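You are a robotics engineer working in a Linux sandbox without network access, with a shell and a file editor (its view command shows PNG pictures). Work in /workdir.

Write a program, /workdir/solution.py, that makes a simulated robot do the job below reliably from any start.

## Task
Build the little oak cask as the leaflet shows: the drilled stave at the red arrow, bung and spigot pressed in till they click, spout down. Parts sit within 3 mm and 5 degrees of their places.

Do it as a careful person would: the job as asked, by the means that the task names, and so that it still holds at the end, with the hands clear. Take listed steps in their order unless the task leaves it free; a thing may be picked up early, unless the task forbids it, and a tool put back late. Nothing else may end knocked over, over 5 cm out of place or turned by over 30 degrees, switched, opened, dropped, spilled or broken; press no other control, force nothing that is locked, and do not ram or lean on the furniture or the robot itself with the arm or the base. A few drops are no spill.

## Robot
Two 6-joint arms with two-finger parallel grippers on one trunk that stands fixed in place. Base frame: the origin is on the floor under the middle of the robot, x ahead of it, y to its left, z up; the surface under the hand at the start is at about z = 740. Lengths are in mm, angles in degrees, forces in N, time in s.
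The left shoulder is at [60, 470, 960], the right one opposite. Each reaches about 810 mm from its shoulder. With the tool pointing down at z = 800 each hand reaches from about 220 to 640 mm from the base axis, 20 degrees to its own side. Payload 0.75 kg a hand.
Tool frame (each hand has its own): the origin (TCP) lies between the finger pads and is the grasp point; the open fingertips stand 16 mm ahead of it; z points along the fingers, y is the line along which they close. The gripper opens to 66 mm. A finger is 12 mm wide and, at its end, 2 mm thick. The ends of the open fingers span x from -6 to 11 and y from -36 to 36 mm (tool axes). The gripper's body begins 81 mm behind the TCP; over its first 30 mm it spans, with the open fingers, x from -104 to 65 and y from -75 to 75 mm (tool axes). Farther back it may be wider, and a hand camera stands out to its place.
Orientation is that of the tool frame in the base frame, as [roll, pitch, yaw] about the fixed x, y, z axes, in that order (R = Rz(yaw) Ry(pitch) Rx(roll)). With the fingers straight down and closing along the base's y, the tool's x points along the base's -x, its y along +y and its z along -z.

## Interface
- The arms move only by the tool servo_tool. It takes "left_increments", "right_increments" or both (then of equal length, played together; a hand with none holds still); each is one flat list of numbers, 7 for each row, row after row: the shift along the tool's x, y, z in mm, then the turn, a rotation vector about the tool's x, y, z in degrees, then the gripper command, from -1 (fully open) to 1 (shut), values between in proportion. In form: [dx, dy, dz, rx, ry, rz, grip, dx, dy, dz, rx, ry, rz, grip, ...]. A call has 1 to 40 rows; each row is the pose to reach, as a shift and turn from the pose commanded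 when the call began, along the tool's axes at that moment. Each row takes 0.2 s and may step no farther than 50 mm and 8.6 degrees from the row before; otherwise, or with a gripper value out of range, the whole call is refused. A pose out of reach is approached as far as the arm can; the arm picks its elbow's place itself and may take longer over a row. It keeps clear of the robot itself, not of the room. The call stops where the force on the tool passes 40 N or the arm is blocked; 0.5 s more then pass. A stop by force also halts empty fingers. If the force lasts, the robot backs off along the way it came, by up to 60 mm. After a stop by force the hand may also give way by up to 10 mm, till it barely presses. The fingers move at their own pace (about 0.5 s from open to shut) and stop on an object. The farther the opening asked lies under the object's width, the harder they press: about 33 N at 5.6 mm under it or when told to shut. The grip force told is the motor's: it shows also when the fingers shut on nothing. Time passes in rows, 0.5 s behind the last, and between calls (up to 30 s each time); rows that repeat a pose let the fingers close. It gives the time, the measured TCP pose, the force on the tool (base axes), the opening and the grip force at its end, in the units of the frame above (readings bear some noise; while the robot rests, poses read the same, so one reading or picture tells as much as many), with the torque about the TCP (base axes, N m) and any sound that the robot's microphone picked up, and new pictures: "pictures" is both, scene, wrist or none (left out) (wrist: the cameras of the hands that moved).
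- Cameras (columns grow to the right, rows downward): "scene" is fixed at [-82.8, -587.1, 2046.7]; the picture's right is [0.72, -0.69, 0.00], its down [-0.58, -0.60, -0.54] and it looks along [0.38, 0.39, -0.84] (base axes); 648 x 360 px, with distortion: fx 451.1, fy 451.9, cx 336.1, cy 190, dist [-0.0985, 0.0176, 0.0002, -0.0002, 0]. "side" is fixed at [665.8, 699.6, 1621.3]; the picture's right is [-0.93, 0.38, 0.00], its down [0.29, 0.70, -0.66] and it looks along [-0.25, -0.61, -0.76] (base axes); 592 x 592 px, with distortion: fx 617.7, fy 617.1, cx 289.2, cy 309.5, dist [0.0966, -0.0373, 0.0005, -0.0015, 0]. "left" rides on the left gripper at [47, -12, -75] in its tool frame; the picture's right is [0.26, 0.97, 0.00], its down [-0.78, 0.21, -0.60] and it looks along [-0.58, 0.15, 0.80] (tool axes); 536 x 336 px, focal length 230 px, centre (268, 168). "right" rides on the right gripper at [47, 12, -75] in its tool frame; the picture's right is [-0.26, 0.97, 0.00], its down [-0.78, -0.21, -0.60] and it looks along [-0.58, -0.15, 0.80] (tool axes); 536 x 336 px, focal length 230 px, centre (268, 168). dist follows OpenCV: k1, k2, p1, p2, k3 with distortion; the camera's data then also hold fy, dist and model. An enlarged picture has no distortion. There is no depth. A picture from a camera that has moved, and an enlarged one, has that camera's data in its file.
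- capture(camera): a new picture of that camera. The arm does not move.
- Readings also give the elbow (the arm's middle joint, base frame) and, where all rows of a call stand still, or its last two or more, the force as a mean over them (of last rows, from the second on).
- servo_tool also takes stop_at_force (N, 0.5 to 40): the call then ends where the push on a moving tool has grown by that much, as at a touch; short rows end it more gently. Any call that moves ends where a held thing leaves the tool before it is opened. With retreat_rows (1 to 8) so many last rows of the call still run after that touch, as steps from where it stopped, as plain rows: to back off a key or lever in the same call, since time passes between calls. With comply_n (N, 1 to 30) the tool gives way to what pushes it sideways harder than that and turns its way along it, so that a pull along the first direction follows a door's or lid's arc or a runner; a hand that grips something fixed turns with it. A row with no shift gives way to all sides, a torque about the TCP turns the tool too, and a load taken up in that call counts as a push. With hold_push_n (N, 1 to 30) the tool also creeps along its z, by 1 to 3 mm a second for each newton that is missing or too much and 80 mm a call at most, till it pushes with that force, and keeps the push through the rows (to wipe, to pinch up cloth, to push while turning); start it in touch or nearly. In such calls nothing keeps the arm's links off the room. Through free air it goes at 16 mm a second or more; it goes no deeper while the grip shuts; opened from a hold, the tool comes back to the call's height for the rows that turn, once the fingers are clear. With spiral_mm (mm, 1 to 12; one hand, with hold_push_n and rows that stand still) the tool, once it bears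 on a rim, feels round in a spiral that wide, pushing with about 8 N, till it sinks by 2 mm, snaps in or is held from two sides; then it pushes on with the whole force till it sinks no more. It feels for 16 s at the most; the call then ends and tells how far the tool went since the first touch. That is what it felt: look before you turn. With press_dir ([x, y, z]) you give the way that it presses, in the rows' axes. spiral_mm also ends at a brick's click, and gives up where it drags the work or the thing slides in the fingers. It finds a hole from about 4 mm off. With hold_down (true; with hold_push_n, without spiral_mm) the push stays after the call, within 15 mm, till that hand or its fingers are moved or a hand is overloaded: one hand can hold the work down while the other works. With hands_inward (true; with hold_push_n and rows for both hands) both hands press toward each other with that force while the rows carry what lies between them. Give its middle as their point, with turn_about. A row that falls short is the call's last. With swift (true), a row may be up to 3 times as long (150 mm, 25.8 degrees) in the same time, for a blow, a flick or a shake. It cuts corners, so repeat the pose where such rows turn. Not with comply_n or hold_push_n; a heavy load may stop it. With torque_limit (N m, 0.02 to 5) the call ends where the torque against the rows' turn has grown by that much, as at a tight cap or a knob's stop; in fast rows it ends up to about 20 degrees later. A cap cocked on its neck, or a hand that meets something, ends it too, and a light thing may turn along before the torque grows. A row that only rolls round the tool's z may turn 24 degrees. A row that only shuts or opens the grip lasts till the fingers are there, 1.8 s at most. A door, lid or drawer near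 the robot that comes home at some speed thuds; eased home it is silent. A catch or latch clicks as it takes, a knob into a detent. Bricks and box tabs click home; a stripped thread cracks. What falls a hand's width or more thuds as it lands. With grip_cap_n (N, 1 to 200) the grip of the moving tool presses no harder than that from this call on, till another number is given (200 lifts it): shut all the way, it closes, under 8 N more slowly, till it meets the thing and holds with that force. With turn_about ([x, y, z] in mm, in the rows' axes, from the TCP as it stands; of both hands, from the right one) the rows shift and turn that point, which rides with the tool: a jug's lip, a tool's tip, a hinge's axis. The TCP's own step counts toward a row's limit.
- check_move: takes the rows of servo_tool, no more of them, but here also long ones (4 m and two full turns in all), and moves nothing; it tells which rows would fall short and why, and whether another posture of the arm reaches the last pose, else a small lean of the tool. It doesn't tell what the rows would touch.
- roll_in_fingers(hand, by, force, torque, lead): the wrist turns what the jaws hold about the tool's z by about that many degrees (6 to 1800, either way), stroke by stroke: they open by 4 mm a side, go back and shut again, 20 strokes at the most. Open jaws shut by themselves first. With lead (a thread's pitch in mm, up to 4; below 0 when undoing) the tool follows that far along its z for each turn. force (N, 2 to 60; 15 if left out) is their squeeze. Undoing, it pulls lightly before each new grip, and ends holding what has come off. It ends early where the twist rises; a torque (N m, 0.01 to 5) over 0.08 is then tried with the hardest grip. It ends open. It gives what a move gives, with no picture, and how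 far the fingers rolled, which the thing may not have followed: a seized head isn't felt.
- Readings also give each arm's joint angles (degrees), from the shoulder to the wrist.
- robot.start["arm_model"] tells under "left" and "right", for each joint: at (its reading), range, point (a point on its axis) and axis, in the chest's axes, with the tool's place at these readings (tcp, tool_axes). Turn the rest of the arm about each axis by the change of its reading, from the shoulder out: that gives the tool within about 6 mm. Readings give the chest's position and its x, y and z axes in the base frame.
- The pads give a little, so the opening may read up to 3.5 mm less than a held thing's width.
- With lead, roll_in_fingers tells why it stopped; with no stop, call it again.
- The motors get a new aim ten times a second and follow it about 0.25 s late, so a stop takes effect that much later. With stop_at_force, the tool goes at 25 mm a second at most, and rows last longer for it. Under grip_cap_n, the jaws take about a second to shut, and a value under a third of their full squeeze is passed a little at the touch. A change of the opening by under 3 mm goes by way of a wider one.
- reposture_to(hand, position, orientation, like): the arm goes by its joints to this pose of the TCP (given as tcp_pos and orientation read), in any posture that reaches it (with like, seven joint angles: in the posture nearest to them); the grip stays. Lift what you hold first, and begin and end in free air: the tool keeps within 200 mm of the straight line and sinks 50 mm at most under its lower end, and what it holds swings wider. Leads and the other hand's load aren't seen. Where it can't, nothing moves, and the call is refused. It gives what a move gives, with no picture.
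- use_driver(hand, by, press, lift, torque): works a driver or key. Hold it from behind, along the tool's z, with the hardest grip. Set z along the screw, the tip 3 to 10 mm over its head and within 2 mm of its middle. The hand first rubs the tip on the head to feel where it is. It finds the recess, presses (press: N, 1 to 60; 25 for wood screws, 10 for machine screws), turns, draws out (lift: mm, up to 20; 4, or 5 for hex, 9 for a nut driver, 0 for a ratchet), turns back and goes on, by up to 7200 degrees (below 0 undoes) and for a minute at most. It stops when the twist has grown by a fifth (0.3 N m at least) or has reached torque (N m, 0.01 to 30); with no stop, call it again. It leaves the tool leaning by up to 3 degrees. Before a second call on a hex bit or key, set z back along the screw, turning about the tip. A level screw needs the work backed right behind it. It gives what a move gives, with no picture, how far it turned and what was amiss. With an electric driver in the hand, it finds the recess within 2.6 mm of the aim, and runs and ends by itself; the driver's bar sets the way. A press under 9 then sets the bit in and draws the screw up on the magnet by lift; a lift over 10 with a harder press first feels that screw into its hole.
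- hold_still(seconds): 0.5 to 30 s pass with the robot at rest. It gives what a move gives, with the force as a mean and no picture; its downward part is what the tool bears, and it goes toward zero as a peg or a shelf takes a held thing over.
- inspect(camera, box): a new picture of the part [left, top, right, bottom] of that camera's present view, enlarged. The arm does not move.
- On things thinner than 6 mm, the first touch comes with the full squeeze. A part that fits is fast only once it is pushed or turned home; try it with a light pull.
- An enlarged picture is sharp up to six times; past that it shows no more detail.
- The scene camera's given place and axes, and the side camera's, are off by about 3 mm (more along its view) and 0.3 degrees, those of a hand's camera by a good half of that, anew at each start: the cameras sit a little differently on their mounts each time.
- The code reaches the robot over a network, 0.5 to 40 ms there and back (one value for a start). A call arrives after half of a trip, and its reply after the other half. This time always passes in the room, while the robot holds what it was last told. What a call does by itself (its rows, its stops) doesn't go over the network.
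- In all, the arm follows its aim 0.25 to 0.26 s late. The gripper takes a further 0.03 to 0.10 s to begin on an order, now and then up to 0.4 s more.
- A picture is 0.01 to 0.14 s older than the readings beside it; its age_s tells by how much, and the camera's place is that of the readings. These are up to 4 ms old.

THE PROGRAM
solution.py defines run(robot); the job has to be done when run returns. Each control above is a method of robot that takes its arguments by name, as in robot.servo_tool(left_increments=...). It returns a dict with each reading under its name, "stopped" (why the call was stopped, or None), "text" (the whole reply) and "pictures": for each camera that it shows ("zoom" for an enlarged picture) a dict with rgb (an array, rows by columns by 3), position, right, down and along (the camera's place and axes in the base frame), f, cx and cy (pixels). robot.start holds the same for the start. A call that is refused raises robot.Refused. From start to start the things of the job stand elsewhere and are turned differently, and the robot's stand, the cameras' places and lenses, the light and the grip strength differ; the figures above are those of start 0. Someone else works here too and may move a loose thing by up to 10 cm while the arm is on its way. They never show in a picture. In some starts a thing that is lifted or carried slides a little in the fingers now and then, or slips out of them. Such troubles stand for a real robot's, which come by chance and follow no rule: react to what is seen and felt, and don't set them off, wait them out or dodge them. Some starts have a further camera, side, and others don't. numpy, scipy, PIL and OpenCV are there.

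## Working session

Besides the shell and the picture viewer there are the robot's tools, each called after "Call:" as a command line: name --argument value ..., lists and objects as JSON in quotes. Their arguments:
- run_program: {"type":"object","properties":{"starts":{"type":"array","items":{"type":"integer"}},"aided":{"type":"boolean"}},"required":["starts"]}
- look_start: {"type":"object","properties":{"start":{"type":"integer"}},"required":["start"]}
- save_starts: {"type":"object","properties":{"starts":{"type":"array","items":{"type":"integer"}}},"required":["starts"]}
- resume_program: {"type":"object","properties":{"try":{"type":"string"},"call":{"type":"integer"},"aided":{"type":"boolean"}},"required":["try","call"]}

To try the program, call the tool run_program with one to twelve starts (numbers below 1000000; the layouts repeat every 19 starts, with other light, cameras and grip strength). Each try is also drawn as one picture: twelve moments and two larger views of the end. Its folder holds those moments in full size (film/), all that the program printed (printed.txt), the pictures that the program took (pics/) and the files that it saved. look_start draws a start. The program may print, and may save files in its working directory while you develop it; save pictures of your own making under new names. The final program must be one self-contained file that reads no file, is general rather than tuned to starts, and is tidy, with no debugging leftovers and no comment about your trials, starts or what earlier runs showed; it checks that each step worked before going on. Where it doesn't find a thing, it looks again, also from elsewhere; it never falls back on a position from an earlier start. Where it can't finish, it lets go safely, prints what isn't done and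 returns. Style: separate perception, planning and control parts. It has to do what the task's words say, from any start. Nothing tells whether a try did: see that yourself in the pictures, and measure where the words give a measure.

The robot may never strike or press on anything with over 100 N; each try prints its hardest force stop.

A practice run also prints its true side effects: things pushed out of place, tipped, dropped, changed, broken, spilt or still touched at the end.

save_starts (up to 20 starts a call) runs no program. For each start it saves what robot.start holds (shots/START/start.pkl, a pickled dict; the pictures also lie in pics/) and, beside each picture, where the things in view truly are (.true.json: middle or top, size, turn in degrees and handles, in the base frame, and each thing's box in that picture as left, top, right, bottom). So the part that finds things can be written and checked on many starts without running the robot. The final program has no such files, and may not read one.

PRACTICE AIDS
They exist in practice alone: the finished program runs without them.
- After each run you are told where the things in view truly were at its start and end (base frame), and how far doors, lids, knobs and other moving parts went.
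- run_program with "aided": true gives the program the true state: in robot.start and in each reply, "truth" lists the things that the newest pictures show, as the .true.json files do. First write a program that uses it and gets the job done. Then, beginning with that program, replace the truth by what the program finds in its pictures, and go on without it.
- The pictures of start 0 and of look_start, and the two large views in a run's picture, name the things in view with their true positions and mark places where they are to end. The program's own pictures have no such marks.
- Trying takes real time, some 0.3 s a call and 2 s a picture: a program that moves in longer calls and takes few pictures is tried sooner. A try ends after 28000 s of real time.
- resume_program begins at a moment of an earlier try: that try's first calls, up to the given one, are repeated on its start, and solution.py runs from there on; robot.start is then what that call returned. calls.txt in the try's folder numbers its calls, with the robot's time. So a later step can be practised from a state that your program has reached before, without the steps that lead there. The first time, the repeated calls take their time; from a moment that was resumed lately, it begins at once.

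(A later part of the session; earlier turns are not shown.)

View /workdir/tmp/m.png

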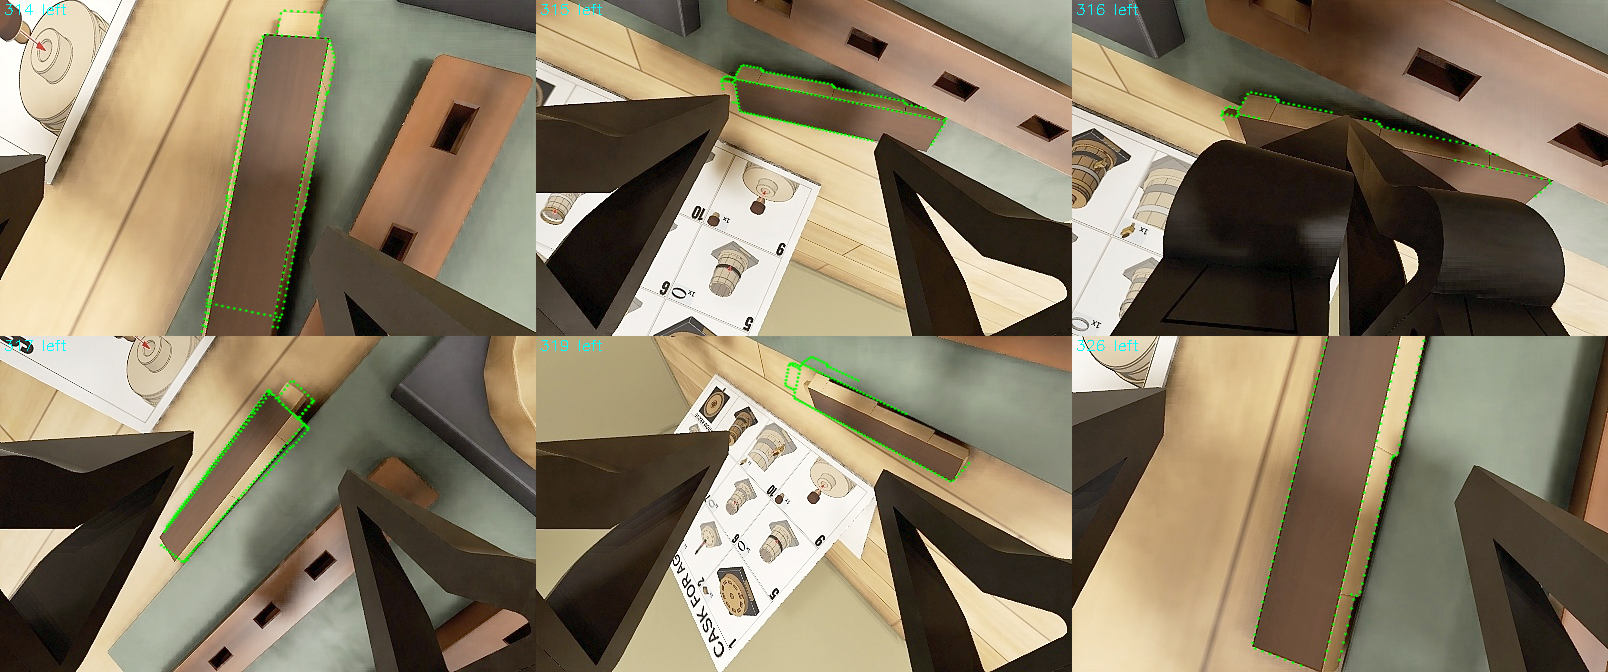

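```bash
cd /workdir; cat dev/takes.py; timeout 100 python -u dev/takes.py runs/022_* runs/023_* | tail -70; grep -H -E " shove " runs/023*/log.txt | cut -c1-170
```

```text
import sys,re
for run in sys.argv[1:]:
    L=open(run+'/log.txt').read().split('\n')
    for i,l in enumerate(L):
        m=re.search(r' take (\S*stave)@(\[.*?\]) G\((\w+),w(\d+),o(\d+),c([\d.]+),f(-?\d+),p(\[.*?\]),y(\[.*?\]),z(\[.*?\])',l)
        if not m:continue
        W=[];out='ok';n=0
        for x in L[i+1:]:
            g=re.search(r'grip \w+ 0.0 -> ([\d.]+) F (.*)',x)
            if g and n==0:W.append(g[1]+'/'+g[2].strip('[]').split(',')[2].strip())
            if 'PRINT' in x:out=x.split('Setback: ')[1]+f' @{n}';break
            if '== CK' in x:n+=1
            if n==2 or ' insertion' in x and n==1 and 0:break
        f=lambda s:[float(v) for v in s.strip('[]').split()]
        y,z,p=f(m[9]),f(m[10]),f(m[8])
        if int(m[4])>30 or out!='ok' or float(m[6])>1:print(run[-2:],l.split()[0],[round(v) for v in f(m[2])],'w'+m[4],'c'+m[6],'f'+m[7],'p',[round(v) for v in p],'y',y,'z',z,*W,out[:45])
24 383 [86, 376, -25] w36 c0.2 f105 p [2, 0, 56] y [0.0, 1.0, 0.0] z [0.87, 0.0, 0.5] 34.5/2.9 ok
24 437 [-136, 490, -35] w36 c0.3 f55 p [8, 0, 30] y [0.0, -1.0, -0.0] z [-1.0, 0.0, -0.0] 34.4/7.2 ok
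24 504 [-132, 397, -31] w36 c0.2 f123 p [8, 0, 58] y [0.0, 1.0, 0.0] z [-1.0, 0.0, -0.0] 34.5/4.8 ok
24 553 [125, 164, -39] w36 c0.8 f-1 p [1, 1, 15] y [0.03, -1.0, -0.07] z [0.8, -0.02, 0.6] 36.4/4.3 ok
24 603 [165, 304, -39] w36 c0.2 f36 p [2, 0, 28] y [0.0, 1.0, 0.0] z [0.87, 0.0, 0.5] 34.4/1.6 ok
27 154 [-69, 133, 48] w36 c0.2 f51 p [7, 0, 32] y [0.0, -1.0, -0.0] z [-0.87, 0.0, -0.5] 34.8/3.7 ok
27 313 [185, 133, -11] w36 c0.4 f57 p [8, 0, 29] y [-0.0, -1.0, -0.0] z [-0.97, 0.0, 0.26] 34.6/1.8 ok
27 374 [-62, 170, -12] w36 c0.2 f54 p [8, 0, 30] y [0.0, 1.0, 0.0] z [-1.0, 0.0, -0.0] 34.8/5.8 ok
27 422 [53, 255, -15] w34 c0.2 f273 p [5, 0, 109] y [-0.0, -1.0, -0.0] z [-0.97, 0.0, 0.26] 33.7/1.5 ok
27 481 [-8, 340, -33] w36 c1.0 f-1 p [-2, 0, 16] y [-0.02, -1.0, 0.04] z [0.97, -0.01, 0.24] 36.0/7.3 ok
27 607 [-11, 520, -44] w36 c1.1 f-1 p [0, 1, 19] y [0.08, 1.0, 0.04] z [0.99, -0.08, 0.12] 36.4/2.0 ok
27 672 [227, 285, -47] w36 c4.2 f-1 p [-7, 0, 17] y [0.09, 1.0, -0.03] z [0.76, -0.04, 0.65] 35.3/2.5 ok
29 145 [-71, 244, 48] w15 c1.6 f14 p [0, 0, 30] y [1.0, 0.0, 0.0] z [0.0, -0.71, -0.71] 13.8/2.5 ok
29 229 [21, 100, -12] w36 c0.2 f56 p [8, 0, 29] y [0.0, 1.0, 0.0] z [-0.97, 0.0, 0.26] 35.1/2.8 ok
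29 274 [132, 228, -23] w36 c0.2 f59 p [7, 0, 28] y [-0.0, -1.0, -0.0] z [-0.87, 0.0, 0.5] 34.8/1.7 ok
29 340 [35, 425, -34] w36 c0.2 f126 p [8, 0, 57] y [-0.0, -1.0, -0.0] z [-0.97, 0.0, 0.26] 35.0/2.0 ok
29 390 [185, 293, -41] w34 c0.7 f-1 p [-3, 0, 72] y [-0.07, 1.0, 0.05] z [0.78, 0.02, 0.63] 35.1/2.5 ok
29 444 [140, 213, -35] w36 c0.2 f127 p [7, 0, 56] y [0.0, 1.0, 0.0] z [-0.87, 0.0, 0.5] 35.0/3.6 ok
29 490 [-79, 438, -39] w36 c0.5 f-1 p [0, 0, 23] y [-0.04, 1.0, 0.02] z [0.98, 0.05, -0.17] 36.5/7.0 the stave isn't where it was. @1
29 544 [-114, 130, -33] w36 c2.1 f-1 p [-2, 2, 23] y [-0.05, -0.99, 0.12] z [0.99, -0.06, -0.08] 36.5/2.3 ok
30 441 [-137, 127, -32] w36 c0.7 f-1 p [0, 1, 19] y [0.08, 1.0, 0.04] z [0.99, -0.08, 0.12] 36.2/8.2 ok
30 485 [-92, 398, -33] w34 c0.5 f-1 p [-3, 0, 101] y [-0.0, -1.0, 0.02] z [0.99, -0.0, 0.17] 33.1/7.5 ok
30 564 [202, 303, -39] w36 c0.2 f58 p [7, 0, 28] y [0.0, 1.0, 0.0] z [-0.87, 0.0, 0.5] 34.6/2.1 ok
30 620 [185, 229, -45] w36 c1.5 f-1 p [-2, 2, 23] y [-0.01, 1.0, 0.1] z [0.83, -0.05, 0.56] 34.7/1.8 ok
30 667 [83, 284, -33] w36 c2.3 f-1 p [0, 1, 19] y [0.08, 1.0, 0.04] z [0.99, -0.08, 0.12] 36.0/3.9 ok
37 288 [163, 177, 3] w36 c0.3 f107 p [2, 0, 57] y [0.0, 1.0, 0.0] z [0.97, 0.0, 0.26] 34.7/3.2 the stave has slipped out. @1
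37 321 [86, 204, -21] w34 c0.3 f168 p [0, 0, 84] y [0.0, 1.0, 0.0] z [0.87, 0.0, 0.5] 33.0/1.1 ok
37 382 [79, 303, -26] w36 c0.5 f-1 p [-1, -1, 59] y [-0.0, -1.0, 0.02] z [0.94, 0.0, 0.35] 34.6/2.2 ok
37 428 [83, 128, -27] w33 c1.0 f-1 p [-1, -1, 147] y [-0.1, 0.99, 0.03] z [0.64, 0.09, -0.77] 32.2/1.6 ok
37 493 [-18, 299, -31] w36 c1.3 f124 p [8, 0, 58] y [0.0, -1.0, -0.0] z [-1.0, 0.0, -0.0] 34.6/2.0 ok
37 542 [190, 302, -42] w38 c1.0 f-1 p [11, -1, 13] y [-0.09, -0.99, 0.07] z [-0.8, 0.12, 0.59] 36.7/1.4 ok
37 591 [-55, 428, -38] w33 c0.2 f308 p [-3, 0, 134] y [-0.0, -1.0, 0.0] z [0.97, 0.0, 0.26] 29.7/4.8 the stave has slipped out. @0
37 626 [-54, 428, -43] w36 c4.8 f-1 p [-6, 1, 23] y [0.13, -0.99, -0.06] z [0.96, 0.11, 0.27] the stave has shifted. @0
37 652 [-54, 428, -42] w34 c3.8 f-1 p [-8, 0, 76] y [0.07, -1.0, 0.03] z [0.97, 0.07, 0.21] the stave has shifted. @0
37 660 [-54, 430, -42] w33 c2.2 f-1 p [-10, 3, 120] y [-0.0, -1.0, -0.02] z [0.85, -0.02, 0.53] 31.5/6.3 the stave has slipped out. @0
37 688 [-52, 432, -43] w36 c4.1 f-1 p [-5, -3, 30] y [0.1, -0.99, -0.02] z [0.97, 0.1, -0.21] 34.4/2.8 ok
45 163 [35, 244, 48] w33 c0.2 f327 p [2, 0, 137] y [0.0, 1.0, 0.0] z [-0.71, 0.0, -0.71] 31.2/0.9 ok
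45 272 [52, 166, -13] w36 c0.9 f-1 p [8, -1, 21] y [0.17, 0.99, -0.01] z [-0.96, 0.17, 0.25] 34.1/1.5 ok
45 342 [27, 345, -13] w36 c0.2 f126 p [8, 0, 57] y [-0.0, -1.0, -0.0] z [-0.97, 0.0, 0.26] 34.9/2.2 ok
45 419 [-133, 134, -28] w36 c0.5 f-1 p [-2, -1, 63] y [-0.01, 1.0, 0.01] z [0.97, 0.01, 0.24] 34.4/5.9 ok
45 464 [-121, 336, -33] w34 c1.1 f-1 p [-3, 1, 88] y [-0.06, -1.0, -0.02] z [0.98, -0.05, -0.19] 33.2/1.9 ok
45 509 [184, 358, -28] w12 c1.4 f-1 p [1, -6, 123] y [0.93, 0.32, -0.17] z [-0.36, 0.87, -0.34] 11.7/4.6 ok
45 596 [177, 380, -42] w36 c0.8 f-1 p [1, -1, 17] y [-0.07, -1.0, 0.01] z [0.85, -0.06, 0.52] 36.1/1.9 ok
45 671 [128, 196, -42] w33 c10.4 f-1 p [-11, 2, 142] y [0.08, 0.79, -0.6] z [0.83, -0.39, -0.41] 0.0/3.9 the stave wasn't gripped as planned. @0
47 211 [-70, 244, 47] w12 c1.2 f146 p [-1, 0, 86] y [1.0, 0.0, 0.0] z [0.0, -0.5, -0.87] 11.1/5.9 ok
47 254 [-103, 346, -15] w36 c0.2 f127 p [7, 0, 56] y [0.0, 1.0, 0.0] z [-0.87, 0.0, 0.5] 34.7/2.7 ok
47 312 [2, 211, -18] w36 c0.5 f-1 p [3, 0, 36] y [0.01, -1.0, 0.01] z [0.72, 0.01, 0.69] 35.0/3.3 ok
47 363 [186, 203, -19] w36 c0.2 f56 p [8, 0, 29] y [0.0, 1.0, 0.0] z [-0.97, 0.0, 0.26] 34.6/3.4 ok
47 441 [-88, 439, -26] w36 c0.2 f123 p [8, 0, 58] y [0.0, 1.0, 0.0] z [-1.0, 0.0, -0.0] 34.9/3.1 ok
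47 493 [86, 299, -34] w34 c1.9 f-1 p [-1, -2, 73] y [0.16, -0.99, -0.02] z [0.97, 0.17, -0.17] 34.3/1.7 ok
47 539 [-100, 449, -44] w34 c1.2 f-1 p [-4, 0, 90] y [0.01, -1.0, -0.01] z [0.77, -0.0, 0.64] 32.4/12.7 ok
47 653 [159, 48, -42] w38 c4.2 f-1 p [11, -1, 3] y [0.03, -1.0, -0.09] z [-0.73, -0.09, 0.68] 36.3/2.8 ok
52 166 [35, 136, 47] w34 c0.2 f192 p [5, 0, 88] y [0.0, 1.0, 0.0] z [-0.87, 0.0, -0.5] 33.3/1.1 ok
52 294 [-101, 159, -16] w36 c0.2 f123 p [8, 0, 58] y [0.0, 1.0, 0.0] z [-1.0, 0.0, -0.0] 34.8/1.8 ok
52 341 [-42, 289, -14] w34 c0.5 f-1 p [-1, -1, 75] y [0.06, -1.0, 0.02] z [0.91, 0.06, 0.42] 33.3/1.6 ok
52 413 [-13, 327, -33] w33 c1.1 f-1 p [-7, 0, 124] y [0.01, -1.0, -0.0] z [0.92, 0.01, -0.39] 32.7/4.8 ok
52 459 [-128, 453, -35] w36 c0.2 f57 p [8, 0, 29] y [-0.0, -1.0, -0.0] z [-0.97, 0.0, 0.26] 34.6/1.7 ok
52 531 [120, 425, -41] w34 c0.2 f267 p [5, 0, 112] y [0.0, -1.0, -0.0] z [-0.87, 0.0, -0.5] 32.8/2.1 ok
52 718 [123, 225, -38] w34 c1.2 f-1 p [-5, 1, 106] y [-0.02, -1.0, 0.06] z [0.77, -0.05, -0.63] 33.7/1.8 ok
52 823 [-31, 168, -33] w38 c6.2 f-1 p [-4, 0, 7] y [-0.05, 0.96, -0.28] z [0.95, -0.04, -0.31] 34.4/2.5 the stave has slipped out. @0
52 852 [-30, 168, -32] w38 c8.2 f-1 p [-4, 3, 6] y [0.03, -0.89, 0.46] z [0.86, -0.21, -0.46] 33.7/3.3 the stave has slipped out. @1
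52 882 [-20, 206, -33] w36 c2.7 f-1 p [-3, 0, 18] y [-0.01, -1.0, -0.04] z [0.97, 0.0, -0.25] 35.2/1.5 ok
53 148 [35, 136, 48] w36 c0.2 f51 p [7, 0, 32] y [0.0, -1.0, -0.0] z [-0.87, 0.0, -0.5] 34.2/3.2 ok
53 282 [31, 307, -13] w36 c0.4 f127 p [7, 0, 56] y [0.0, 1.0, 0.0] z [-0.87, 0.0, 0.5] 34.7/2.6 ok
53 331 [86, 403, -16] w36 c0.5 f126 p [8, 0, 57] y [-0.0, -1.0, -0.0] z [-0.97, 0.0, 0.26] 34.6/1.7 ok
53 400 [16, 404, -17] w34 c0.2 f198 p [5, 0, 85] y [0.0, 1.0, 0.0] z [-0.97, 0.0, 0.26] 33.3/3.0 ok
53 461 [-21, 207, -31] w36 c1.4 f53 p [8, 0, 31] y [0.0, -1.0, -0.0] z [-0.97, 0.0, -0.26] 34.7/1.6 ok
53 523 [35, 406, -34] w33 c0.9 f-1 p [-4, -1, 130] y [0.14, -0.99, 0.07] z [0.98, 0.13, -0.16] 32.6/1.5 ok
53 588 [-119, 291, -33] w34 c2.7 f-1 p [-5, -2, 87] y [0.01, 1.0, -0.07] z [0.95, 0.01, 0.31] 32.7/6.5 ok
53 652 [109, 226, -34] w33 c2.2 f-1 p [-6, 0, 129] y [0.07, 0.98, -0.18] z [0.89, -0.14, -0.42] 31.5/1.9 ok
runs/023_start27/log.txt: 654 1316.6   275  shove stave@[230. 273. -45.] T(left,p[ -1. -39.  23.],s[ 8. 62.  9.],z[ 0.68 -0.54  0.51])
runs/023_start27/log.txt: 924 1896.1   428  shove bung@[-115.  211.  -27.] T(left,p[  6.   5. -33.],s[ -1. -11.  23.],z[-0.01 -0.91 -0.41])
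runs/023_start45/log.txt: 643 1310.3   328  shove stave@[ 93. 184. -34.] T(left,p[ 2. 29. 62.],s[  1. -24.  12.],z[ 0.95 -0.19 -0.26])
runs/023_start45/log.txt: 719 1537.5   441  shove stave@[132. 180. -45.] T(left,p[ -3.  12. 172.],s[  2.  -1. -44.],z[ 0.91 -0.39 -0.13])
runs/023_start45/log.txt: 741 1589.9   457  shove stave@[135. 156. -46.] T(left,p[ -1.  -5. 167.],s[  1.  -3. -28.],z[ 0.87 -0.36 -0.33])
runs/023_start45/log.txt: 763 1630.1   470  shove stave@[136. 135. -45.] T(left,p[ -2.   8. 172.],s[  1.   1. -32.],z[ 0.87 -0.36 -0.32])
runs/023_start45/log.txt: 786 1680.7   484  shove stave@[137. 115. -44.] T(left,p[ -3.   7. 162.],s[  1.   2. -26.],z[ 0.88 -0.41 -0.23])
runs/023_start45/log.txt: 808 1725.5   498  shove stave@[137.  97. -44.] T(left,p[ -2.  -1. 172.],s[  1.   5. -29.],z[ 0.83 -0.53 -0.18])
runs/023_start45/log.txt: 845 1819.2   532  shove stave@[138.  86. -44.] T(left,p[ -4.  10. 171.],s[  1.  -1. -30.],z[ 0.87 -0.35 -0.35])
runs/023_start47/log.txt: 602 1277.5   327  shove stave@[175. 120. -43.] T(left,p[ -4. -30.  46.],s[ -0.  25. -11.],z[-0.78  0.61 -0.14])
runs/023_start47/log.txt: 625 1327.5   337  shove stave@[185. 112. -43.] T(left,p[ -3. -15. 159.],s[ -0.  -2. -74.],z[-0.76  0.65 -0.06])
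runs/023_start52/log.txt: 695 1450.9   363  shove stave@[105. 217. -35.] T(left,p[ 6. 30. 34.],s[ -4. -41.   3.],z[ 0.76 -0.58 -0.3 ])
runs/023_start53/log.txt: 635 1257.5   280  shove stave@[107. 227. -34.] T(left,p[  4. -33. 121.],s[-3. 42.  9.],z[ 0.9  -0.45 -0.01])
```

```bash
cd /workdir; grep -E "PRINT|shove|take stave|take tap|lay_down|forget|add |== CK stave.*seated|NOT HOME|press|heard|STOPPED" runs/023_start52/log.txt | awk '$1>100' | awk '!(/== CK/ && s[$NF]++)' | cut -c1-170 | tail -60
```

```text
 110  230.8    52  take tap stave@[-62. 200.  49.] G(left,w9,o28,c0.4,f290,p[ -2.   0. 135.],y[1. 0. 0.],z[ 0. -0. -1.])
 163  303.6    66  == CK stave S(0) seated 2
 166  311.6    71  take stave@[ 35. 136.  47.] G(left,w34,o52,c0.2,f192,p[ 5.  0. 88.],y[0. 1. 0.],z[-0.87  0.   -0.5 ])
 209  398.6    85  == CK stave S(36) seated 3
 212  406.6    91  take stave@[-70. 245.  46.] G(left,w12,o30,c0.0,f151,p[-1.  0. 86.],y[-1. -0.  0.],z[ 0. -0. -1.])
 265  515.9   110  == CK stave S(-36) seated 4
 274  538.5   118  PRINT Setback: the stave isn't where it was.
 274  538.5   118   forget stave@[-93. 145.  -6.]
 288  568.4   128    add stave@[-101.  159.  -16.]
 294  591.4   140  take stave@[-101.  159.  -16.] G(left,w36,o54,c0.2,f123,p[ 8.  0. 58.],y[0. 1. 0.],z[-1.  0. -0.])
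 339  674.4   152  == CK stave S(72) seated 5
 341  686.8   163  take stave@[-42. 289. -14.] G(left,w34,o53,c0.5,f-1,p[-1. -1. 75.],y[ 0.06 -1.    0.02],z[0.91 0.06 0.42])
 410  817.3   187  == CK stave S(-72) seated 6
 413  829.4   196  take stave@[-13. 327. -33.] G(left,w33,o51,c1.1,f-1,p[ -7.   0. 124.],y[ 0.01 -1.   -0.  ],z[ 0.92  0.01 -0.39])
 456  915.5   207  == CK stave S(108) seated 7
 459  929.5   217  take stave@[-128.  453.  -35.] G(left,w36,o54,c0.2,f57,p[ 8.  0. 29.],y[-0. -1. -0.],z[-0.97  0.    0.26])
 510 1010.4   238  == CK stave S(-108) seated 8
 510 1010.4   255  PRINT Setback: the stave isn't where it was.
 510 1010.4   255   forget stave@[120. 424. -41.]
 525 1065.6   263    add stave@[121. 425. -42.]
 531 1095.2   276  take stave@[120. 425. -41.] G(left,w34,o52,c0.2,f267,p[  5.   0. 112.],y[ 0. -1. -0.],z[-0.87  0.   -0.5 ])
 670 1363.3   332   miss fit stave 2 views 9/0.31/174 [0.81 3.16 5.94] NOT HOME
 674 1372.9   334   miss fit stave 4 views -3/0.25/570 [4.65 1.51 3.5 ] NOT HOME
 674 1372.9   334  PRINT Setback: the stave isn't where it was.
 674 1372.9   334   forget stave@[-17. -51.  69.]
 695 1450.9   363  shove stave@[105. 217. -35.] T(left,p[ 6. 30. 34.],s[ -4. -41.   3.],z[ 0.76 -0.58 -0.3 ])
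 718 1507.8   380  take stave@[123. 225. -38.] G(left,w34,o54,c1.2,f-1,p[ -5.   1. 106.],y[-0.02 -1.    0.06],z[ 0.77 -0.05 -0.63])
 803 1701.0   412  == CK stave S(144) seated 9
 803 1701.0   431  PRINT Setback: the stave isn't where it was.
 803 1701.0   431   forget stave@[-31. 167. -33.]
 817 1753.0   445    add stave@[-31. 168. -33.]
 823 1776.1   491  take stave@[-31. 168. -33.] G(left,w38,o62,c6.2,f-1,p[-4. -0.  7.],y[-0.05  0.96 -0.28],z[ 0.95 -0.04 -0.31])
 831 1818.6   492   STOPPED servo_tool stopped in row 6 (left hand): the held thing left the tool; the commanded pose is now the measured one
 831 1818.6   492  PRINT Setback: the stave has slipped out.
 831 1818.6   492   forget stave@[-29. 168. -16.]
 846 1857.0   502    add stave@[-31. 168. -33.]
 852 1882.0   541  take stave@[-30. 168. -32.] G(left,w38,o66,c8.2,f-1,p[-4.  3.  6.],y[ 0.03 -0.89  0.46],z[ 0.86 -0.21 -0.46])
 861 1925.9   543   STOPPED servo_tool stopped in row 8 (left hand): the held thing left the tool; the commanded pose is now the measured one
 861 1925.9   543  PRINT Setback: the stave has slipped out.
 861 1925.9   543   forget stave@[-20. 204.  20.]
 876 1951.5   553    add stave@[-20. 206. -33.]
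 882 1972.7   561  take stave@[-20. 206. -33.] G(left,w36,o44,c2.7,f-1,p[-3.  0. 18.],y[-0.01 -1.   -0.04],z[ 0.97  0.   -0.25])
 926 2056.9   570  == CK stave S(-144) seated 10
 942 2094.4   573   forget bung@[-194.  150.  -26.]
 942 2094.4   582  PRINT Setback: no stave is to be seen.
 957 2139.0   595  PRINT Setback: no stave is to be seen.
 972 2185.2   605  PRINT Setback: no stave is to be seen.
 987 2223.4   608   forget spigot@[-148.   -0.  -10.]
 987 2223.4   617  PRINT Setback: no stave is to be seen.
1002 2269.3   626  PRINT Setback: no stave is to be seen.
1017 2316.0   643  PRINT Setback: no stave is to be seen.
1033 2370.2   652  PRINT Setback: no stave is to be seen.
1048 2407.0   662  PRINT Setback: no stave is to be seen.
1063 2443.4   673  PRINT Setback: no stave is to be seen.
1078 2484.6   685  PRINT Setback: no stave is to be seen.
1093 2533.8   697  PRINT Setback: no stave is to be seen.
1108 2572.2   712  PRINT Setback: no stave is to be seen.
1124 2622.7   723  PRINT Setback: no stave is to be seen.
```

```bash
cd /workdir; grep -E "PRINT|shove|take |lay_down|forget|add |== CK .*seated|NOT HOME|press|heard|STOPPED" runs/023_start30/log.txt | awk '$1>700' | awk '!(/== CK/ && s[$NF]++)' | cut -c1-170 | head -60
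```

```text
 701 1409.6   301  == CK stave S(-144) seated 10
 731 1460.0   313   miss fit stave 6 views 102/0.57/322 [2.27 1.06 0.38] NOT HOME
 731 1460.0   320  == CK iron hoop S(0) seated 11
 747 1502.8   328   add iron hoop@[  28. -414.  -33.]
 753 1527.7   335  take iron hoop@[  31. -417.  -30.] G(right,w3,o21,c0.4,f2,p[54. 28. 22.],y[0.87 0.5  0.  ],z[ 0.35 -0.61 -0.71])
 782 1572.5   343  == CK steel hoop S(0) seated 12
 785 1588.0   355  take steel hoop@[-139. -169.  -32.] G(right,w3,o21,c0.2,f12,p[-51. -29.  16.],y[-0.87 -0.5   0.  ],z[ 0.25 -0.43 -0.87])
 814 1625.4   365  == CK brass hoop S(0) seated 13
 817 1638.6   371  take brass hoop@[-171. -407.  -34.] G(right,w3,o21,c0.2,f12,p[29. 49. 16.],y[0.5  0.87 0.  ],z[-0.43  0.25 -0.87])
 867 1707.2   384  == CK lid S(0) seated 14
 870 1720.7   393  take lid@[  32. -174.  -25.] G(right,w40,o58,c0.0,f30,p[-0. -1. 19.],y[ 1. -0.  0.],z[ 0.    0.71 -0.71])
 928 1797.6   406  == CK bung S(0) seated 15
 934 1814.6   413  take bung@[-160.  187.  -16.] G(left,w28,o46,c0.5,f35,p[-2. -4. 10.],y[ 0.87 -0.5   0.  ],z[ 0.43  0.75 -0.5 ])
 958 1863.8   419  press_home
 959 1867.2   419   TEXT heard: snap
 963 1874.3   419  == CK spigot S(180) seated 16
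 966 1882.3   424  take spigot@[-148.   -0.  -10.] G(left,w15,o33,c0.1,f42,p[-23.   0.   5.],y[ 0. -1.  0.],z[ 0.5   0.   -0.87])
 990 1926.3   428  press_home
 991 1928.7   429   TEXT heard: snap
1005 1954.0   433   miss fit iron hoop 1 views 5/0.37/41 [0.19 0.84 3.26] NOT HOME
1005 1954.0   434   miss fit steel hoop 1 views 3/0.30/66 [24.67  1.51  1.38] NOT HOME
1005 1954.0   434   miss fit brass hoop 1 views 0/0.26/60 [14.64  0.93  1.35] NOT HOME
1013 1969.5   436  PRINT Setback: the iron hoop isn't where it was.
1013 1969.5   436   forget iron hoop@[-0. -2. 29.]
1027 2006.0   440    forget steel hoop@[ 0. -0. 84.]
1027 2006.0   440    forget brass hoop@[  1.  -1. 133.]
1043 2057.3   453  PRINT Setback: no iron hoop is to be seen.
1058 2089.8   458  PRINT Setback: no iron hoop is to be seen.
1073 2127.1   464  PRINT Setback: no iron hoop is to be seen.
1088 2156.2   469  PRINT Setback: no iron hoop is to be seen.
1103 2195.2   477  PRINT Setback: no iron hoop is to be seen.
1119 2248.0   485  PRINT Setback: no iron hoop is to be seen.
1136 2285.9   491  PRINT Setback: no iron hoop is to be seen.
1152 2330.3   495  PRINT Setback: no iron hoop is to be seen.
1167 2363.9   504  PRINT Setback: no iron hoop is to be seen.
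1183 2407.9   511  PRINT Setback: no iron hoop is to be seen.
1198 2451.0   517  PRINT Setback: no iron hoop is to be seen.
1213 2489.0   524  PRINT Setback: no iron hoop is to be seen.
```

```bash
cd /workdir; awk '$1>=893 && $1<=1005' runs/023_start30/log.txt | grep -v " pre " | cut -c1-150 | grep -vE "hover" | head -120
```

```text
 893 1763.2   398  v461 side f4886 | kit 66/0.45/66 d0.0,0.0 | lid 46/0.53/46 d0.3,0.2
 893 1763.2   398  miss [1.35 1.6  0.09] tip [0.02 1.6  1.35] rot [-0.08  0.04] sd 0.25
 896 1768.0   399   v462 left f644 | kit 42/0.48/3 d1.1,0.1 | lid 56/0.53/57 d1.4,0.5
 897 1768.0   399   v463 side f4877 | kit 70/0.46/69 d0.0,0.0 | lid 48/0.55/48 d0.8,0.1
 897 1768.0   399   miss [7.76 3.62 0.67] tip [ 3.08 -1.91  7.76] rot [-0.69  0.14] sd 0.26
 899 1771.4   400   v464 left f649 | kit NO 48/0.50/1 | lid 53/0.55/54 d1.4,0.3
 900 1771.4   400   v465 side f4882 | kit 64/0.43/63 d0.0,0.0 | lid 57/0.60/57 d0.7,0.2
 901 1771.4   400   v466 scene f2028 | kit 111/0.58/111 d0.0,0.0 | lid 86/0.66/86 d0.1,0.1
 901 1771.4   400   miss [5.02 1.48 0.61] tip [-1.48  0.07  5.02] rot [-0.49  0.42] sd 0.3
 903 1773.5   401  v467 left f666 | kit 54/0.56/54 d1.3,0.1 | lid 61/0.57/58 d1.1,0.2
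 904 1773.5   401  v468 scene f2023 | kit 81/0.59/81 d0.0,0.0 | lid 82/0.63/82 d0.4,0.1
 904 1773.5   401  miss [1.63 2.01 0.17] tip [-0.64  1.9   1.63] rot [ 0.16 -0.08] sd 0.37
 907 1778.0   401   v469 left f639 | kit 53/0.50/56 d0.4,0.1 | lid 63/0.56/63 d1.3,0.3
 908 1778.0   402   v470 side f4886 | kit 84/0.45/82 d0.0,0.0 | lid 52/0.57/51 d0.5,0.1
 908 1778.0   402   miss [8.14 2.21 0.59] tip [-2.2   0.21  8.14] rot [-0.51  0.34] sd 0.25
 910 1781.5   402   v471 left f632 | kit 50/0.49/53 d0.2,0.0 | lid 64/0.57/65 d0.6,0.1
 910 1781.5   402   miss [10.71  0.5   0.09] tip [-0.49  0.1  10.71] rot [-0.07 -0.06] sd 0.38
 912 1783.4   403  v472 left f663 | kit 53/0.54/53 d0.2,0.0 | lid 57/0.55/56 d1.4,0.2
 913 1783.4   403  v473 side f4877 | kit 84/0.49/84 d0.0,0.0 | lid 45/0.53/47 d1.2,0.1
 913 1783.4   403  miss [2.82 1.97 0.24] tip [-0.96  1.72  2.82] rot [0.25 0.05] sd 0.23
 916 1788.2   403   v474 left f633 | kit 59/0.53/59 d0.5,0.0 | lid 57/0.54/57 d0.9,0.2
 917 1788.2   404   v475 side f4877 | kit 88/0.46/89 d0.0,0.0 | lid 47/0.54/48 d0.7,0.0
 917 1788.2   404   miss [11.69  2.72  0.29] tip [-2.22  1.56 11.69] rot [-0.06  0.29] sd 0.27
 919 1791.3   404   v476 left f632 | kit 55/0.51/56 d0.2,0.0 | lid 65/0.57/64 d0.3,0.1
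 919 1791.3   404   miss [11.75  0.53  0.09] tip [-0.38  0.37 11.75] rot [0.03 0.09] sd 0.35
 921 1793.2   405  v477 left f666 | kit 54/0.56/54 d0.2,0.0 | lid 56/0.55/56 d1.3,0.2
 922 1793.2   405  v478 side f4877 | kit 85/0.50/84 d0.0,0.0 | lid 47/0.54/47 d1.0,0.1
 922 1793.2   405  miss [1.67 1.15 0.35] tip [-0.22  1.13  1.67] rot [ 0.35 -0.12] sd 0.23
 923 1795.1   405  grip right 51.1 -> 51.5 F [3.1, 3.5, 2.8]
 924 1797.6   405  == CK lid S(0) seated 14
 924 1797.6   405  examine S(0)
 925 1797.6   405   v479 left f708 | kit 49/0.58/49 d0.4,0.1
 926 1797.6   405   v480 right f402 | kit 115/0.65/115 d0.8,0.1
 927 1797.6   405   v481 scene f2028 | kit 110/0.55/110 d0.0,0.0
 928 1797.6   405   v482 side f4882 | kit 85/0.48/84 d0.0,0.0
 928 1797.6   406   miss fit lid 4 views 238/0.50/953 [0.15 1.2  0.49] home
 928 1797.6   406  == CK bung S(0) seated 15
 928 1797.6   411  check_on bung@[-160.  188.  -17.]
 930 1809.8   412   v483 left f230 | kit 258/0.66/258 d0.8,0.1 | bung 25/0.59/26 d0.9,6.6
 931 1809.8   412   v484 left f384 | kit 114/0.71/114 d0.1,0.0 | bung 33/0.61/33 d0.6,1.4
 933 1814.6   412   v485 left f230 | kit 164/0.75/164 d0.6,0.3 | bung 9/0.46/10 d0.7,0.6
 934 1814.6   413  take bung@[-160.  187.  -16.] G(left,w28,o46,c0.5,f35,p[-2. -4. 10.],y[ 0.87 -0.5   0.  ],z[ 0.43  0.75 -0.5 ])
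 934 1814.6   414   v486 left f505 | kit 81/0.77/81 d0.3,0.1 | bung 21/0.46/22 d0.5,0.5
 936 1824.0   414   v487 left f230 | kit 282/0.74/282 d1.2,0.2 | bung 23/0.61/23 d0.8,0.8
 938 1826.2   414   v488 left f230 | kit 214/0.73/214 d1.2,0.2 | bung 25/0.51/25 d0.3,0.2
 940 1829.4   414   grip left 0.0 -> 26.6 F [1.1, -4.9, 3.7]
 941 1831.2   414   find_in_hand bung@[-161.  187.   10.]
 942 1831.2   414  v489 left f230 | kit 230/0.74/230 d1.2,0.2 | bung 21/0.52/3 d1.5,7.6
 942 1831.2   414  == CK bung S(0) seated 15
 942 1831.2   415  insertion bung@[-160.  187.   11.] S(0) P(c0.7,s0,o40) G(left,w28,o66,c0.0,f-1,p[-0. -1.  9.],y[ 0.87 -0.49  0.01],z[ 0.4   0.69 -0
 947 1853.4   416  v490 right f230 | kit 96/0.60/96 d0.4,0.1 | bung 10/0.63/10 d1.4,2.4
 948 1853.4   417  v491 right f608 | kit 27/0.72/27 d0.3,0.0 | lid 58/0.59/57 d0.4,0.4 | bung 26/0.60/26 d0.6,1.1
 950 1858.2   417  v492 right f230 | kit 43/0.66/43 d0.9,0.1 | bung 20/0.60/21 d0.8,0.4
 951 1858.2   417   v493 right f489 | kit 9/0.51/9 d0.1,0.0 | lid 33/0.64/33 d0.3,0.3 | bung 33/0.61/33 d0.1,0.6
 953 1860.8   418   v494 right f450 | kit 26/0.58/26 d0.3,0.1 | lid 32/0.61/32 d0.5,0.1 | bung 27/0.55/27 d0.3,0.3
 954 1860.8   418   v495 left f299 | kit 67/0.77/67 d1.8,0.2 | lid 27/0.64/27 d0.5,0.0 | bung 13/0.41/13 d0.2,0.2
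 954 1860.8   418   miss [17.74  1.33  0.27] tip [-1.05 -0.81 17.74] rot [0.11 0.31] sd 0.24
 956 1863.8   418  lean left [ 0.  0. -3.] F [1.0, -0.8, 5.9] off [-0.6   0.32 -2.7 ] ok
 957 1863.8   418  v496 right f443 | kit 30/0.55/32 d0.7,0.0 | lid 30/0.69/7 d0.6,0.1 | bung 18/0.52/18 d0.8,0.4
 958 1863.8   419  v497 left f301 | kit 67/0.80/67 d2.1,0.2 | lid 22/0.59/22 d0.4,0.1 | bung 17/0.45/17 d0.2,0.2
 958 1863.8   419  miss [6.55 0.58 0.62] tip [-0.31  0.49  6.55] rot [-0.18  0.73] sd 0.28
 958 1863.8   419  press_home
 959 1867.2   419   TEXT heard: snap
 959 1867.2   419   lean left [ 0.  0. -7.] F [2.8, -2.9, 15.2] off [ 0.28  0.65 -0.1 ] ok
 960 1868.5   419   lean left [  0.   0. -12.] F [4.3, -2.3, 22.4] off [ 0.3   0.86 -0.36] ok
 961 1870.2   419  lean left [ 0.  0. -1.] F [-1.0, 1.5, 5.9] off [-0.19  0.01  0.3 ] ok
 962 1871.5   419  grip left 40.1 -> 40.3 F [-2.0, 1.0, 4.4]
 963 1874.3   419  == CK bung S(0) seated 15
 963 1874.3   419  == CK spigot S(180) seated 16
 963 1874.3   421  check_on spigot@[-147.   -0.  -10.]
 965 1882.3   422   v498 left f230 | kit 232/0.69/232 d0.4,0.0 | spigo 29/0.61/29 d1.0,0.6
 966 1882.3   424  take spigot@[-148.   -0.  -10.] G(left,w15,o33,c0.1,f42,p[-23.   0.   5.],y[ 0. -1.  0.],z[ 0.5   0.   -0.87])
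 966 1882.3   424   v499 left f407 | kit 132/0.67/132 d0.2,0.0 | spigo 41/0.63/41 d0.4,0.5
 969 1897.9   424   v500 left f230 | kit 43/0.61/43 d2.1,0.3 | spigo 32/0.60/34 d0.9,1.3
 971 1900.0   424   v501 left f230 | kit 36/0.66/36 d0.9,0.2 | spigo 38/0.65/38 d0.2,1.0
 974 1905.9   424   grip left 0.0 -> 15.0 F [-1.9, 4.2, 0.7]
 975 1907.9   424   find_in_hand spigot@[-148.    1.   14.]
 976 1907.9   424  v502 left f230 | kit 36/0.71/36 d0.9,0.1 | spigo 27/0.59/2 d4.1,6.2
 976 1907.9   424  == CK spigot S(180) seated 16
 976 1907.9   425  insertion spigot@[-145.   -1.   11.] S(180) P(c0.2,s0,o28) G(left,w16,o66,c0.0,f-1,p[-24.   1.   9.],y[ 0.03 -0.99  0.11],z[ 0.5  -
 979 1914.0   425  v503 right f230 | kit 185/0.58/185 d1.1,0.2 | spigo 25/0.63/25 d4.7,1.7
 980 1914.0   426  v504 right f538 | kit 171/0.69/171 d0.4,0.1 | spigo 39/0.71/40 d1.0,2.5
 982 1919.9   426  v505 right f230 | kit 165/0.62/165 d1.2,0.1 | spigo NO 4/0.38/4 | spigo NO 4/0.38/5
 983 1919.9   427   v506 right f729 | kit 109/0.64/109 d0.3,0.0 | spigo 31/0.56/32 d0.8,0.7
 985 1922.9   427   v507 right f716 | kit 89/0.61/89 d0.6,0.0 | spigo 39/0.62/18 d0.9,0.5
 986 1922.9   428   v508 scene f2036 | kit 130/0.60/130 d0.0,0.0 | spigo 14/0.50/14 d0.7,0.6
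 986 1922.9   428   miss [16.77  1.7   1.  ] tip [-16.77   1.31   1.09] rot [-0.77  0.18] sd 0.34
 988 1926.3   428  lean left [3. 0. 0.] F [-4.1, 5.1, -1.3] off [4.56 2.19 0.67] ok
 989 1926.3   428  v509 right f716 | kit 78/0.54/78 d0.8,0.1 | spigo 29/0.65/29 d1.3,0.7
 990 1926.3   428  v510 scene f2036 | kit 111/0.53/111 d0.0,0.0 | spigo 9/0.51/10 d0.5,0.3
 990 1926.3   428  miss [2.53 2.21 0.8 ] tip [-2.53  1.79  1.29] rot [-0.71 -0.11] sd 0.39
 990 1926.3   428  press_home
 991 1928.7   429   TEXT heard: snap
 991 1928.7   429   lean left [7. 0. 0.] F [-13.3, 5.6, 0.6] off [3.24 1.87 1.36] ok
 992 1930.5   429   lean left [12.  0.  0.] F [-5.2, -0.3, -8.8] off [33.31 23.7   4.83] ok
 993 1932.0   429  lean left [1. 0. 0.] F [-1.4, -1.6, -0.4] off [-0.   -0.41 -0.21] ok
 994 1933.3   429  grip left 28.5 -> 28.3 F [-2.5, 3.5, -1.2]
 995 1935.6   429  == CK spigot S(180) seated 16
 995 1935.6   429  review .
 997 1938.7   430   v511 left f425 | kit NO -14/0.20/-15
 999 1943.7   431   v512 left f368 | kit NO -44/0.12/-44
1001 1948.0   432   v513 right f342 | kit 23/0.30/7 d0.7,0.2
1003 1954.0   432   v514 right f508 | kit NO -33/0.17/-32
1004 1954.0   432   v515 scene f2029 | kit NO -27/0.17/-28
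1005 1954.0   432   v516 side f4873 | kit NO -85/0.09/-87
1005 1954.0   433   miss fit iron hoop 1 views 5/0.37/41 [0.19 0.84 3.26] NOT HOME
1005 1954.0   434   miss fit steel hoop 1 views 3/0.30/66 [24.67  1.51  1.38] NOT HOME
1005 1954.0   434   miss fit brass hoop 1 views 0/0.26/60 [14.64  0.93  1.35] NOT HOME
1005 1954.0   434   miss fit lid 1 views 12/0.36/126 [-2.18  2.33  3.07] home
1005 1954.0   434  == CK iron hoop S(0) seated 14
1005 1954.0   434  examine S(0)
```

```bash
cd /workdir; awk '$1>=540 && $1<=675' runs/023_start52/log.txt | grep -vE " pre |hover| v[0-9]+ " | cut -c1-170; awk '$1>=650 && $1<=675' runs/023_start52/log.txt | grep -E " v[0-9]+ " | cut -c1-120
```

```text
 540 1114.8   278  == CK stave S(-108) seated 8
 540 1114.8   280  pass_on stave@[120. 425. -20.] G(right,w15,o66,c12.0,f75,p[ 0.  0. 58.],y[-1.  0.  0.],z[ 0.   -0.97  0.26]) .
 548 1137.8   281   grip right 0.0 -> 13.1 F [-3.9, -5.9, 2.6]
 549 1139.1   281   grip left 48.8 -> 49.0 F [3.2, -1.8, -2.6]
 551 1141.5   282   find_in_hand stave@[-108.   68.  171.]
 552 1141.5   282  == CK stave S(-108) seated 8
 552 1141.5   284  pass_on stave@[-108.   69.  170.] G(left,w12,o66,c12.0,f232,p[ -1.   0. 110.],y[1. 0. 0.],z[ 0.    0.97 -0.26]) .
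 563 1172.3   285   grip left 0.0 -> 11.0 F [-3.0, 3.5, -0.3]
 564 1173.6   285   grip right 29.2 -> 29.0 F [0.7, 1.1, 0.7]
 567 1176.2   286  == CK stave S(-108) seated 8
 567 1176.2   288  pass_on stave@[-136.   99.  141.] G(right,w15,o66,c12.0,f66,p[ 0.  0. 58.],y[1. 0. 0.],z[0. 0. 1.]) .
 577 1199.9   289   grip right 0.0 -> 13.1 F [-6.2, -6.9, 1.3]
 578 1201.3   289   grip left 26.9 -> 26.8 F [3.1, -2.0, -1.5]
 581 1203.6   290  == CK stave S(-108) seated 8
 581 1203.6   291  pass_on stave@[-108.   93.  170.] G(left,w34,o66,c3.7,f196,p[ 5.  0. 86.],y[0. 1. 0.],z[-1.  0. -0.]) .
 589 1218.1   293   grip left 0.0 -> 33.0 F [-4.3, 4.5, 1.2]
 590 1219.5   293   grip right 29.1 -> 29.3 F [5.8, 6.4, -1.3]
 593 1221.8   293  == CK stave S(-108) seated 8
 593 1221.8   295  pass_on stave@[-122.   28.  144.] G(right,w9,o66,c1.5,f429,p[ -2.   0. 142.],y[1. 0. 0.],z[ 0.    0.71 -0.71]) .
 601 1237.0   296   grip right 0.0 -> 8.5 F [-3.0, -4.5, 1.4]
 602 1238.4   296   grip left 49.0 -> 49.4 F [-0.1, -0.1, -3.4]
 605 1240.7   297  == CK stave S(-108) seated 8
 605 1240.7   297  insertion stave@[-62. 145. 117.] S(-108) P(c0.7,s0,o22) G(right,w10,o66,c0.0,f-1,p[ -3.   2. 140.],y[ 1.    0.03 -0.  ],z[-0.02  0.71 -0.7 ])
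 616 1274.3   305   miss [13.25  3.92  0.97] tip [-1.65 -3.56 13.25] rot [-0.76  0.51] sd 1.33
 621 1284.3   308   miss UNSEEN [15.6   2.37  0.06] tip [-0.14 -2.37 15.6 ] rot [-0.04 -0.02] sd 4.06
 622 1284.3   308   miss UNSEEN [15.56  2.36  0.06] tip [-0.14 -2.36 15.56] rot [-0.03 -0.01] sd 6.48
 628 1294.3   310   miss UNSEEN [15.44  0.86  0.39] tip [ 0.86 -0.05 15.44] rot [-0.06  0.07] sd 5.61
 628 1294.3   310   miss UNSEEN [15.44  0.86  0.39] tip [ 0.86 -0.05 15.44] rot [-0.06  0.07] sd 7.47
 634 1305.5   312   miss UNSEEN [19.03  1.36  0.22] tip [-1.24 -0.55 19.03] rot [-0.02  0.21] sd 6.74
 634 1305.5   312   miss UNSEEN [19.03  1.36  0.22] tip [-1.24 -0.55 19.03] rot [-0.02  0.21] sd 8.27
 639 1314.0   315   miss [19.12  4.15  0.6 ] tip [ 2.66  3.19 19.12] rot [-0.04 -0.13] sd 2.39
 644 1324.7   319   miss UNSEEN [16.79  0.79  0.25] tip [ 0.34  0.71 16.79] rot [0.04 0.1 ] sd 8.08
 645 1324.7   319   miss UNSEEN [16.8   0.78  0.27] tip [ 0.34  0.7  16.8 ] rot [0.03 0.09] sd 9.25
 650 1333.2   322   miss UNSEEN [15.71  3.3   0.62] tip [-3.06 -1.23 15.71] rot [-0.02 -0.13] sd 5.09
 651 1333.2   323   miss UNSEEN [15.71  3.28  0.61] tip [-3.05 -1.21 15.71] rot [-0.   -0.13] sd 7.03
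 656 1340.9   325  lean right [ 0. -0. -3.] F [2.9, 4.2, 7.1] off [-0.92  1.29 -1.11] ok
 656 1340.9   325  miss UNSEEN [6.88 1.42 0.31] tip [-1.31 -0.52  6.88] rot [0.23 0.13] sd 5.71
 656 1340.9   325  miss UNSEEN [6.88 1.42 0.31] tip [-1.31 -0.52  6.88] rot [0.23 0.13] sd 7.38
 662 1352.0   329  ease_home
 663 1354.8   329   lean right [ 0. -0. -5.] F [4.1, 6.8, 12.9] off [-0.82  1.4   5.27] ok
 663 1354.8   329   miss UNSEEN [5.   3.53 1.06] tip [-3.48  0.59  5.  ] rot [0.59 0.86] sd 3.93
 663 1354.8   329   miss UNSEEN [5.   3.53 1.06] tip [-3.48  0.59  5.  ] rot [0.59 0.86] sd 6.55
 667 1360.8   330  grip right 22.0 -> 22.5 F [4.4, 5.5, -0.5]
 668 1363.3   330  == CK stave S(-108) seated 8
 668 1363.3   330  examine S(-108)
 670 1363.3   332   miss fit stave 2 views 9/0.31/174 [0.81 3.16 5.94] NOT HOME
 674 1372.9   334   miss fit stave 4 views -3/0.25/570 [4.65 1.51 3.5 ] NOT HOME
 674 1372.9   334  PRINT Setback: the stave isn't where it was.
 674 1372.9   334  recover stave@[-17. -51.  69.]
 674 1372.9   334   forget stave@[-17. -51.  69.]
 674 1372.9   334   take_stock . . 5 .
 650 1333.2   322   v309 left f677 | kit 38/0.42/8 d1.0,0.2 | stave NO 20/0.81/1
 651 1333.2   323   v310 left f677 | kit 39/0.42/40 d0.1,0.0 | stave NO 23/0.84/0
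 653 1337.3   324   v311 left f230 | kit 117/0.51/116 d3.0,0.5 | stave 14/0.72/14 d4.6,2.2
 654 1337.3   325  v312 left f738 | kit 27/0.48/28 d0.4,0.1 | stave 17/0.73/0 d2.3,0.6
 658 1346.8   328  v313 left f230 | kit 222/0.58/222 d0.7,0.1 | stave NO -2/0.21/-1 | stave NO 9/0.60/18
 659 1346.8   329  v314 left f689 | kit 42/0.52/4 d0.7,0.1 | stave NO -6/0.16/-6
 661 1352.0   329  v315 left f230 | kit 180/0.55/180 d1.1,0.1 | stave 11/0.55/3 d1.3,1.7
 662 1352.0   329   v316 left f721 | kit 20/0.60/20 d0.3,0.1 | stave 5/0.51/0 d2.9,1.1
 665 1358.1   330  v317 left f230 | kit 123/0.54/123 d2.0,0.2 | stave 24/0.77/25 d1.9,0.8
 669 1363.3   331   v318 left f805 | kit 39/0.53/42 d1.2,0.1
 670 1363.3   331   v319 scene f2098 | kit 171/0.61/171 d0.0,0.0
 672 1368.3   332   v320 left f649 | kit 76/0.56/76 d2.3,0.3
 674 1372.9   333   v321 right f483 | kit 64/0.56/64 d1.0,0.3
```

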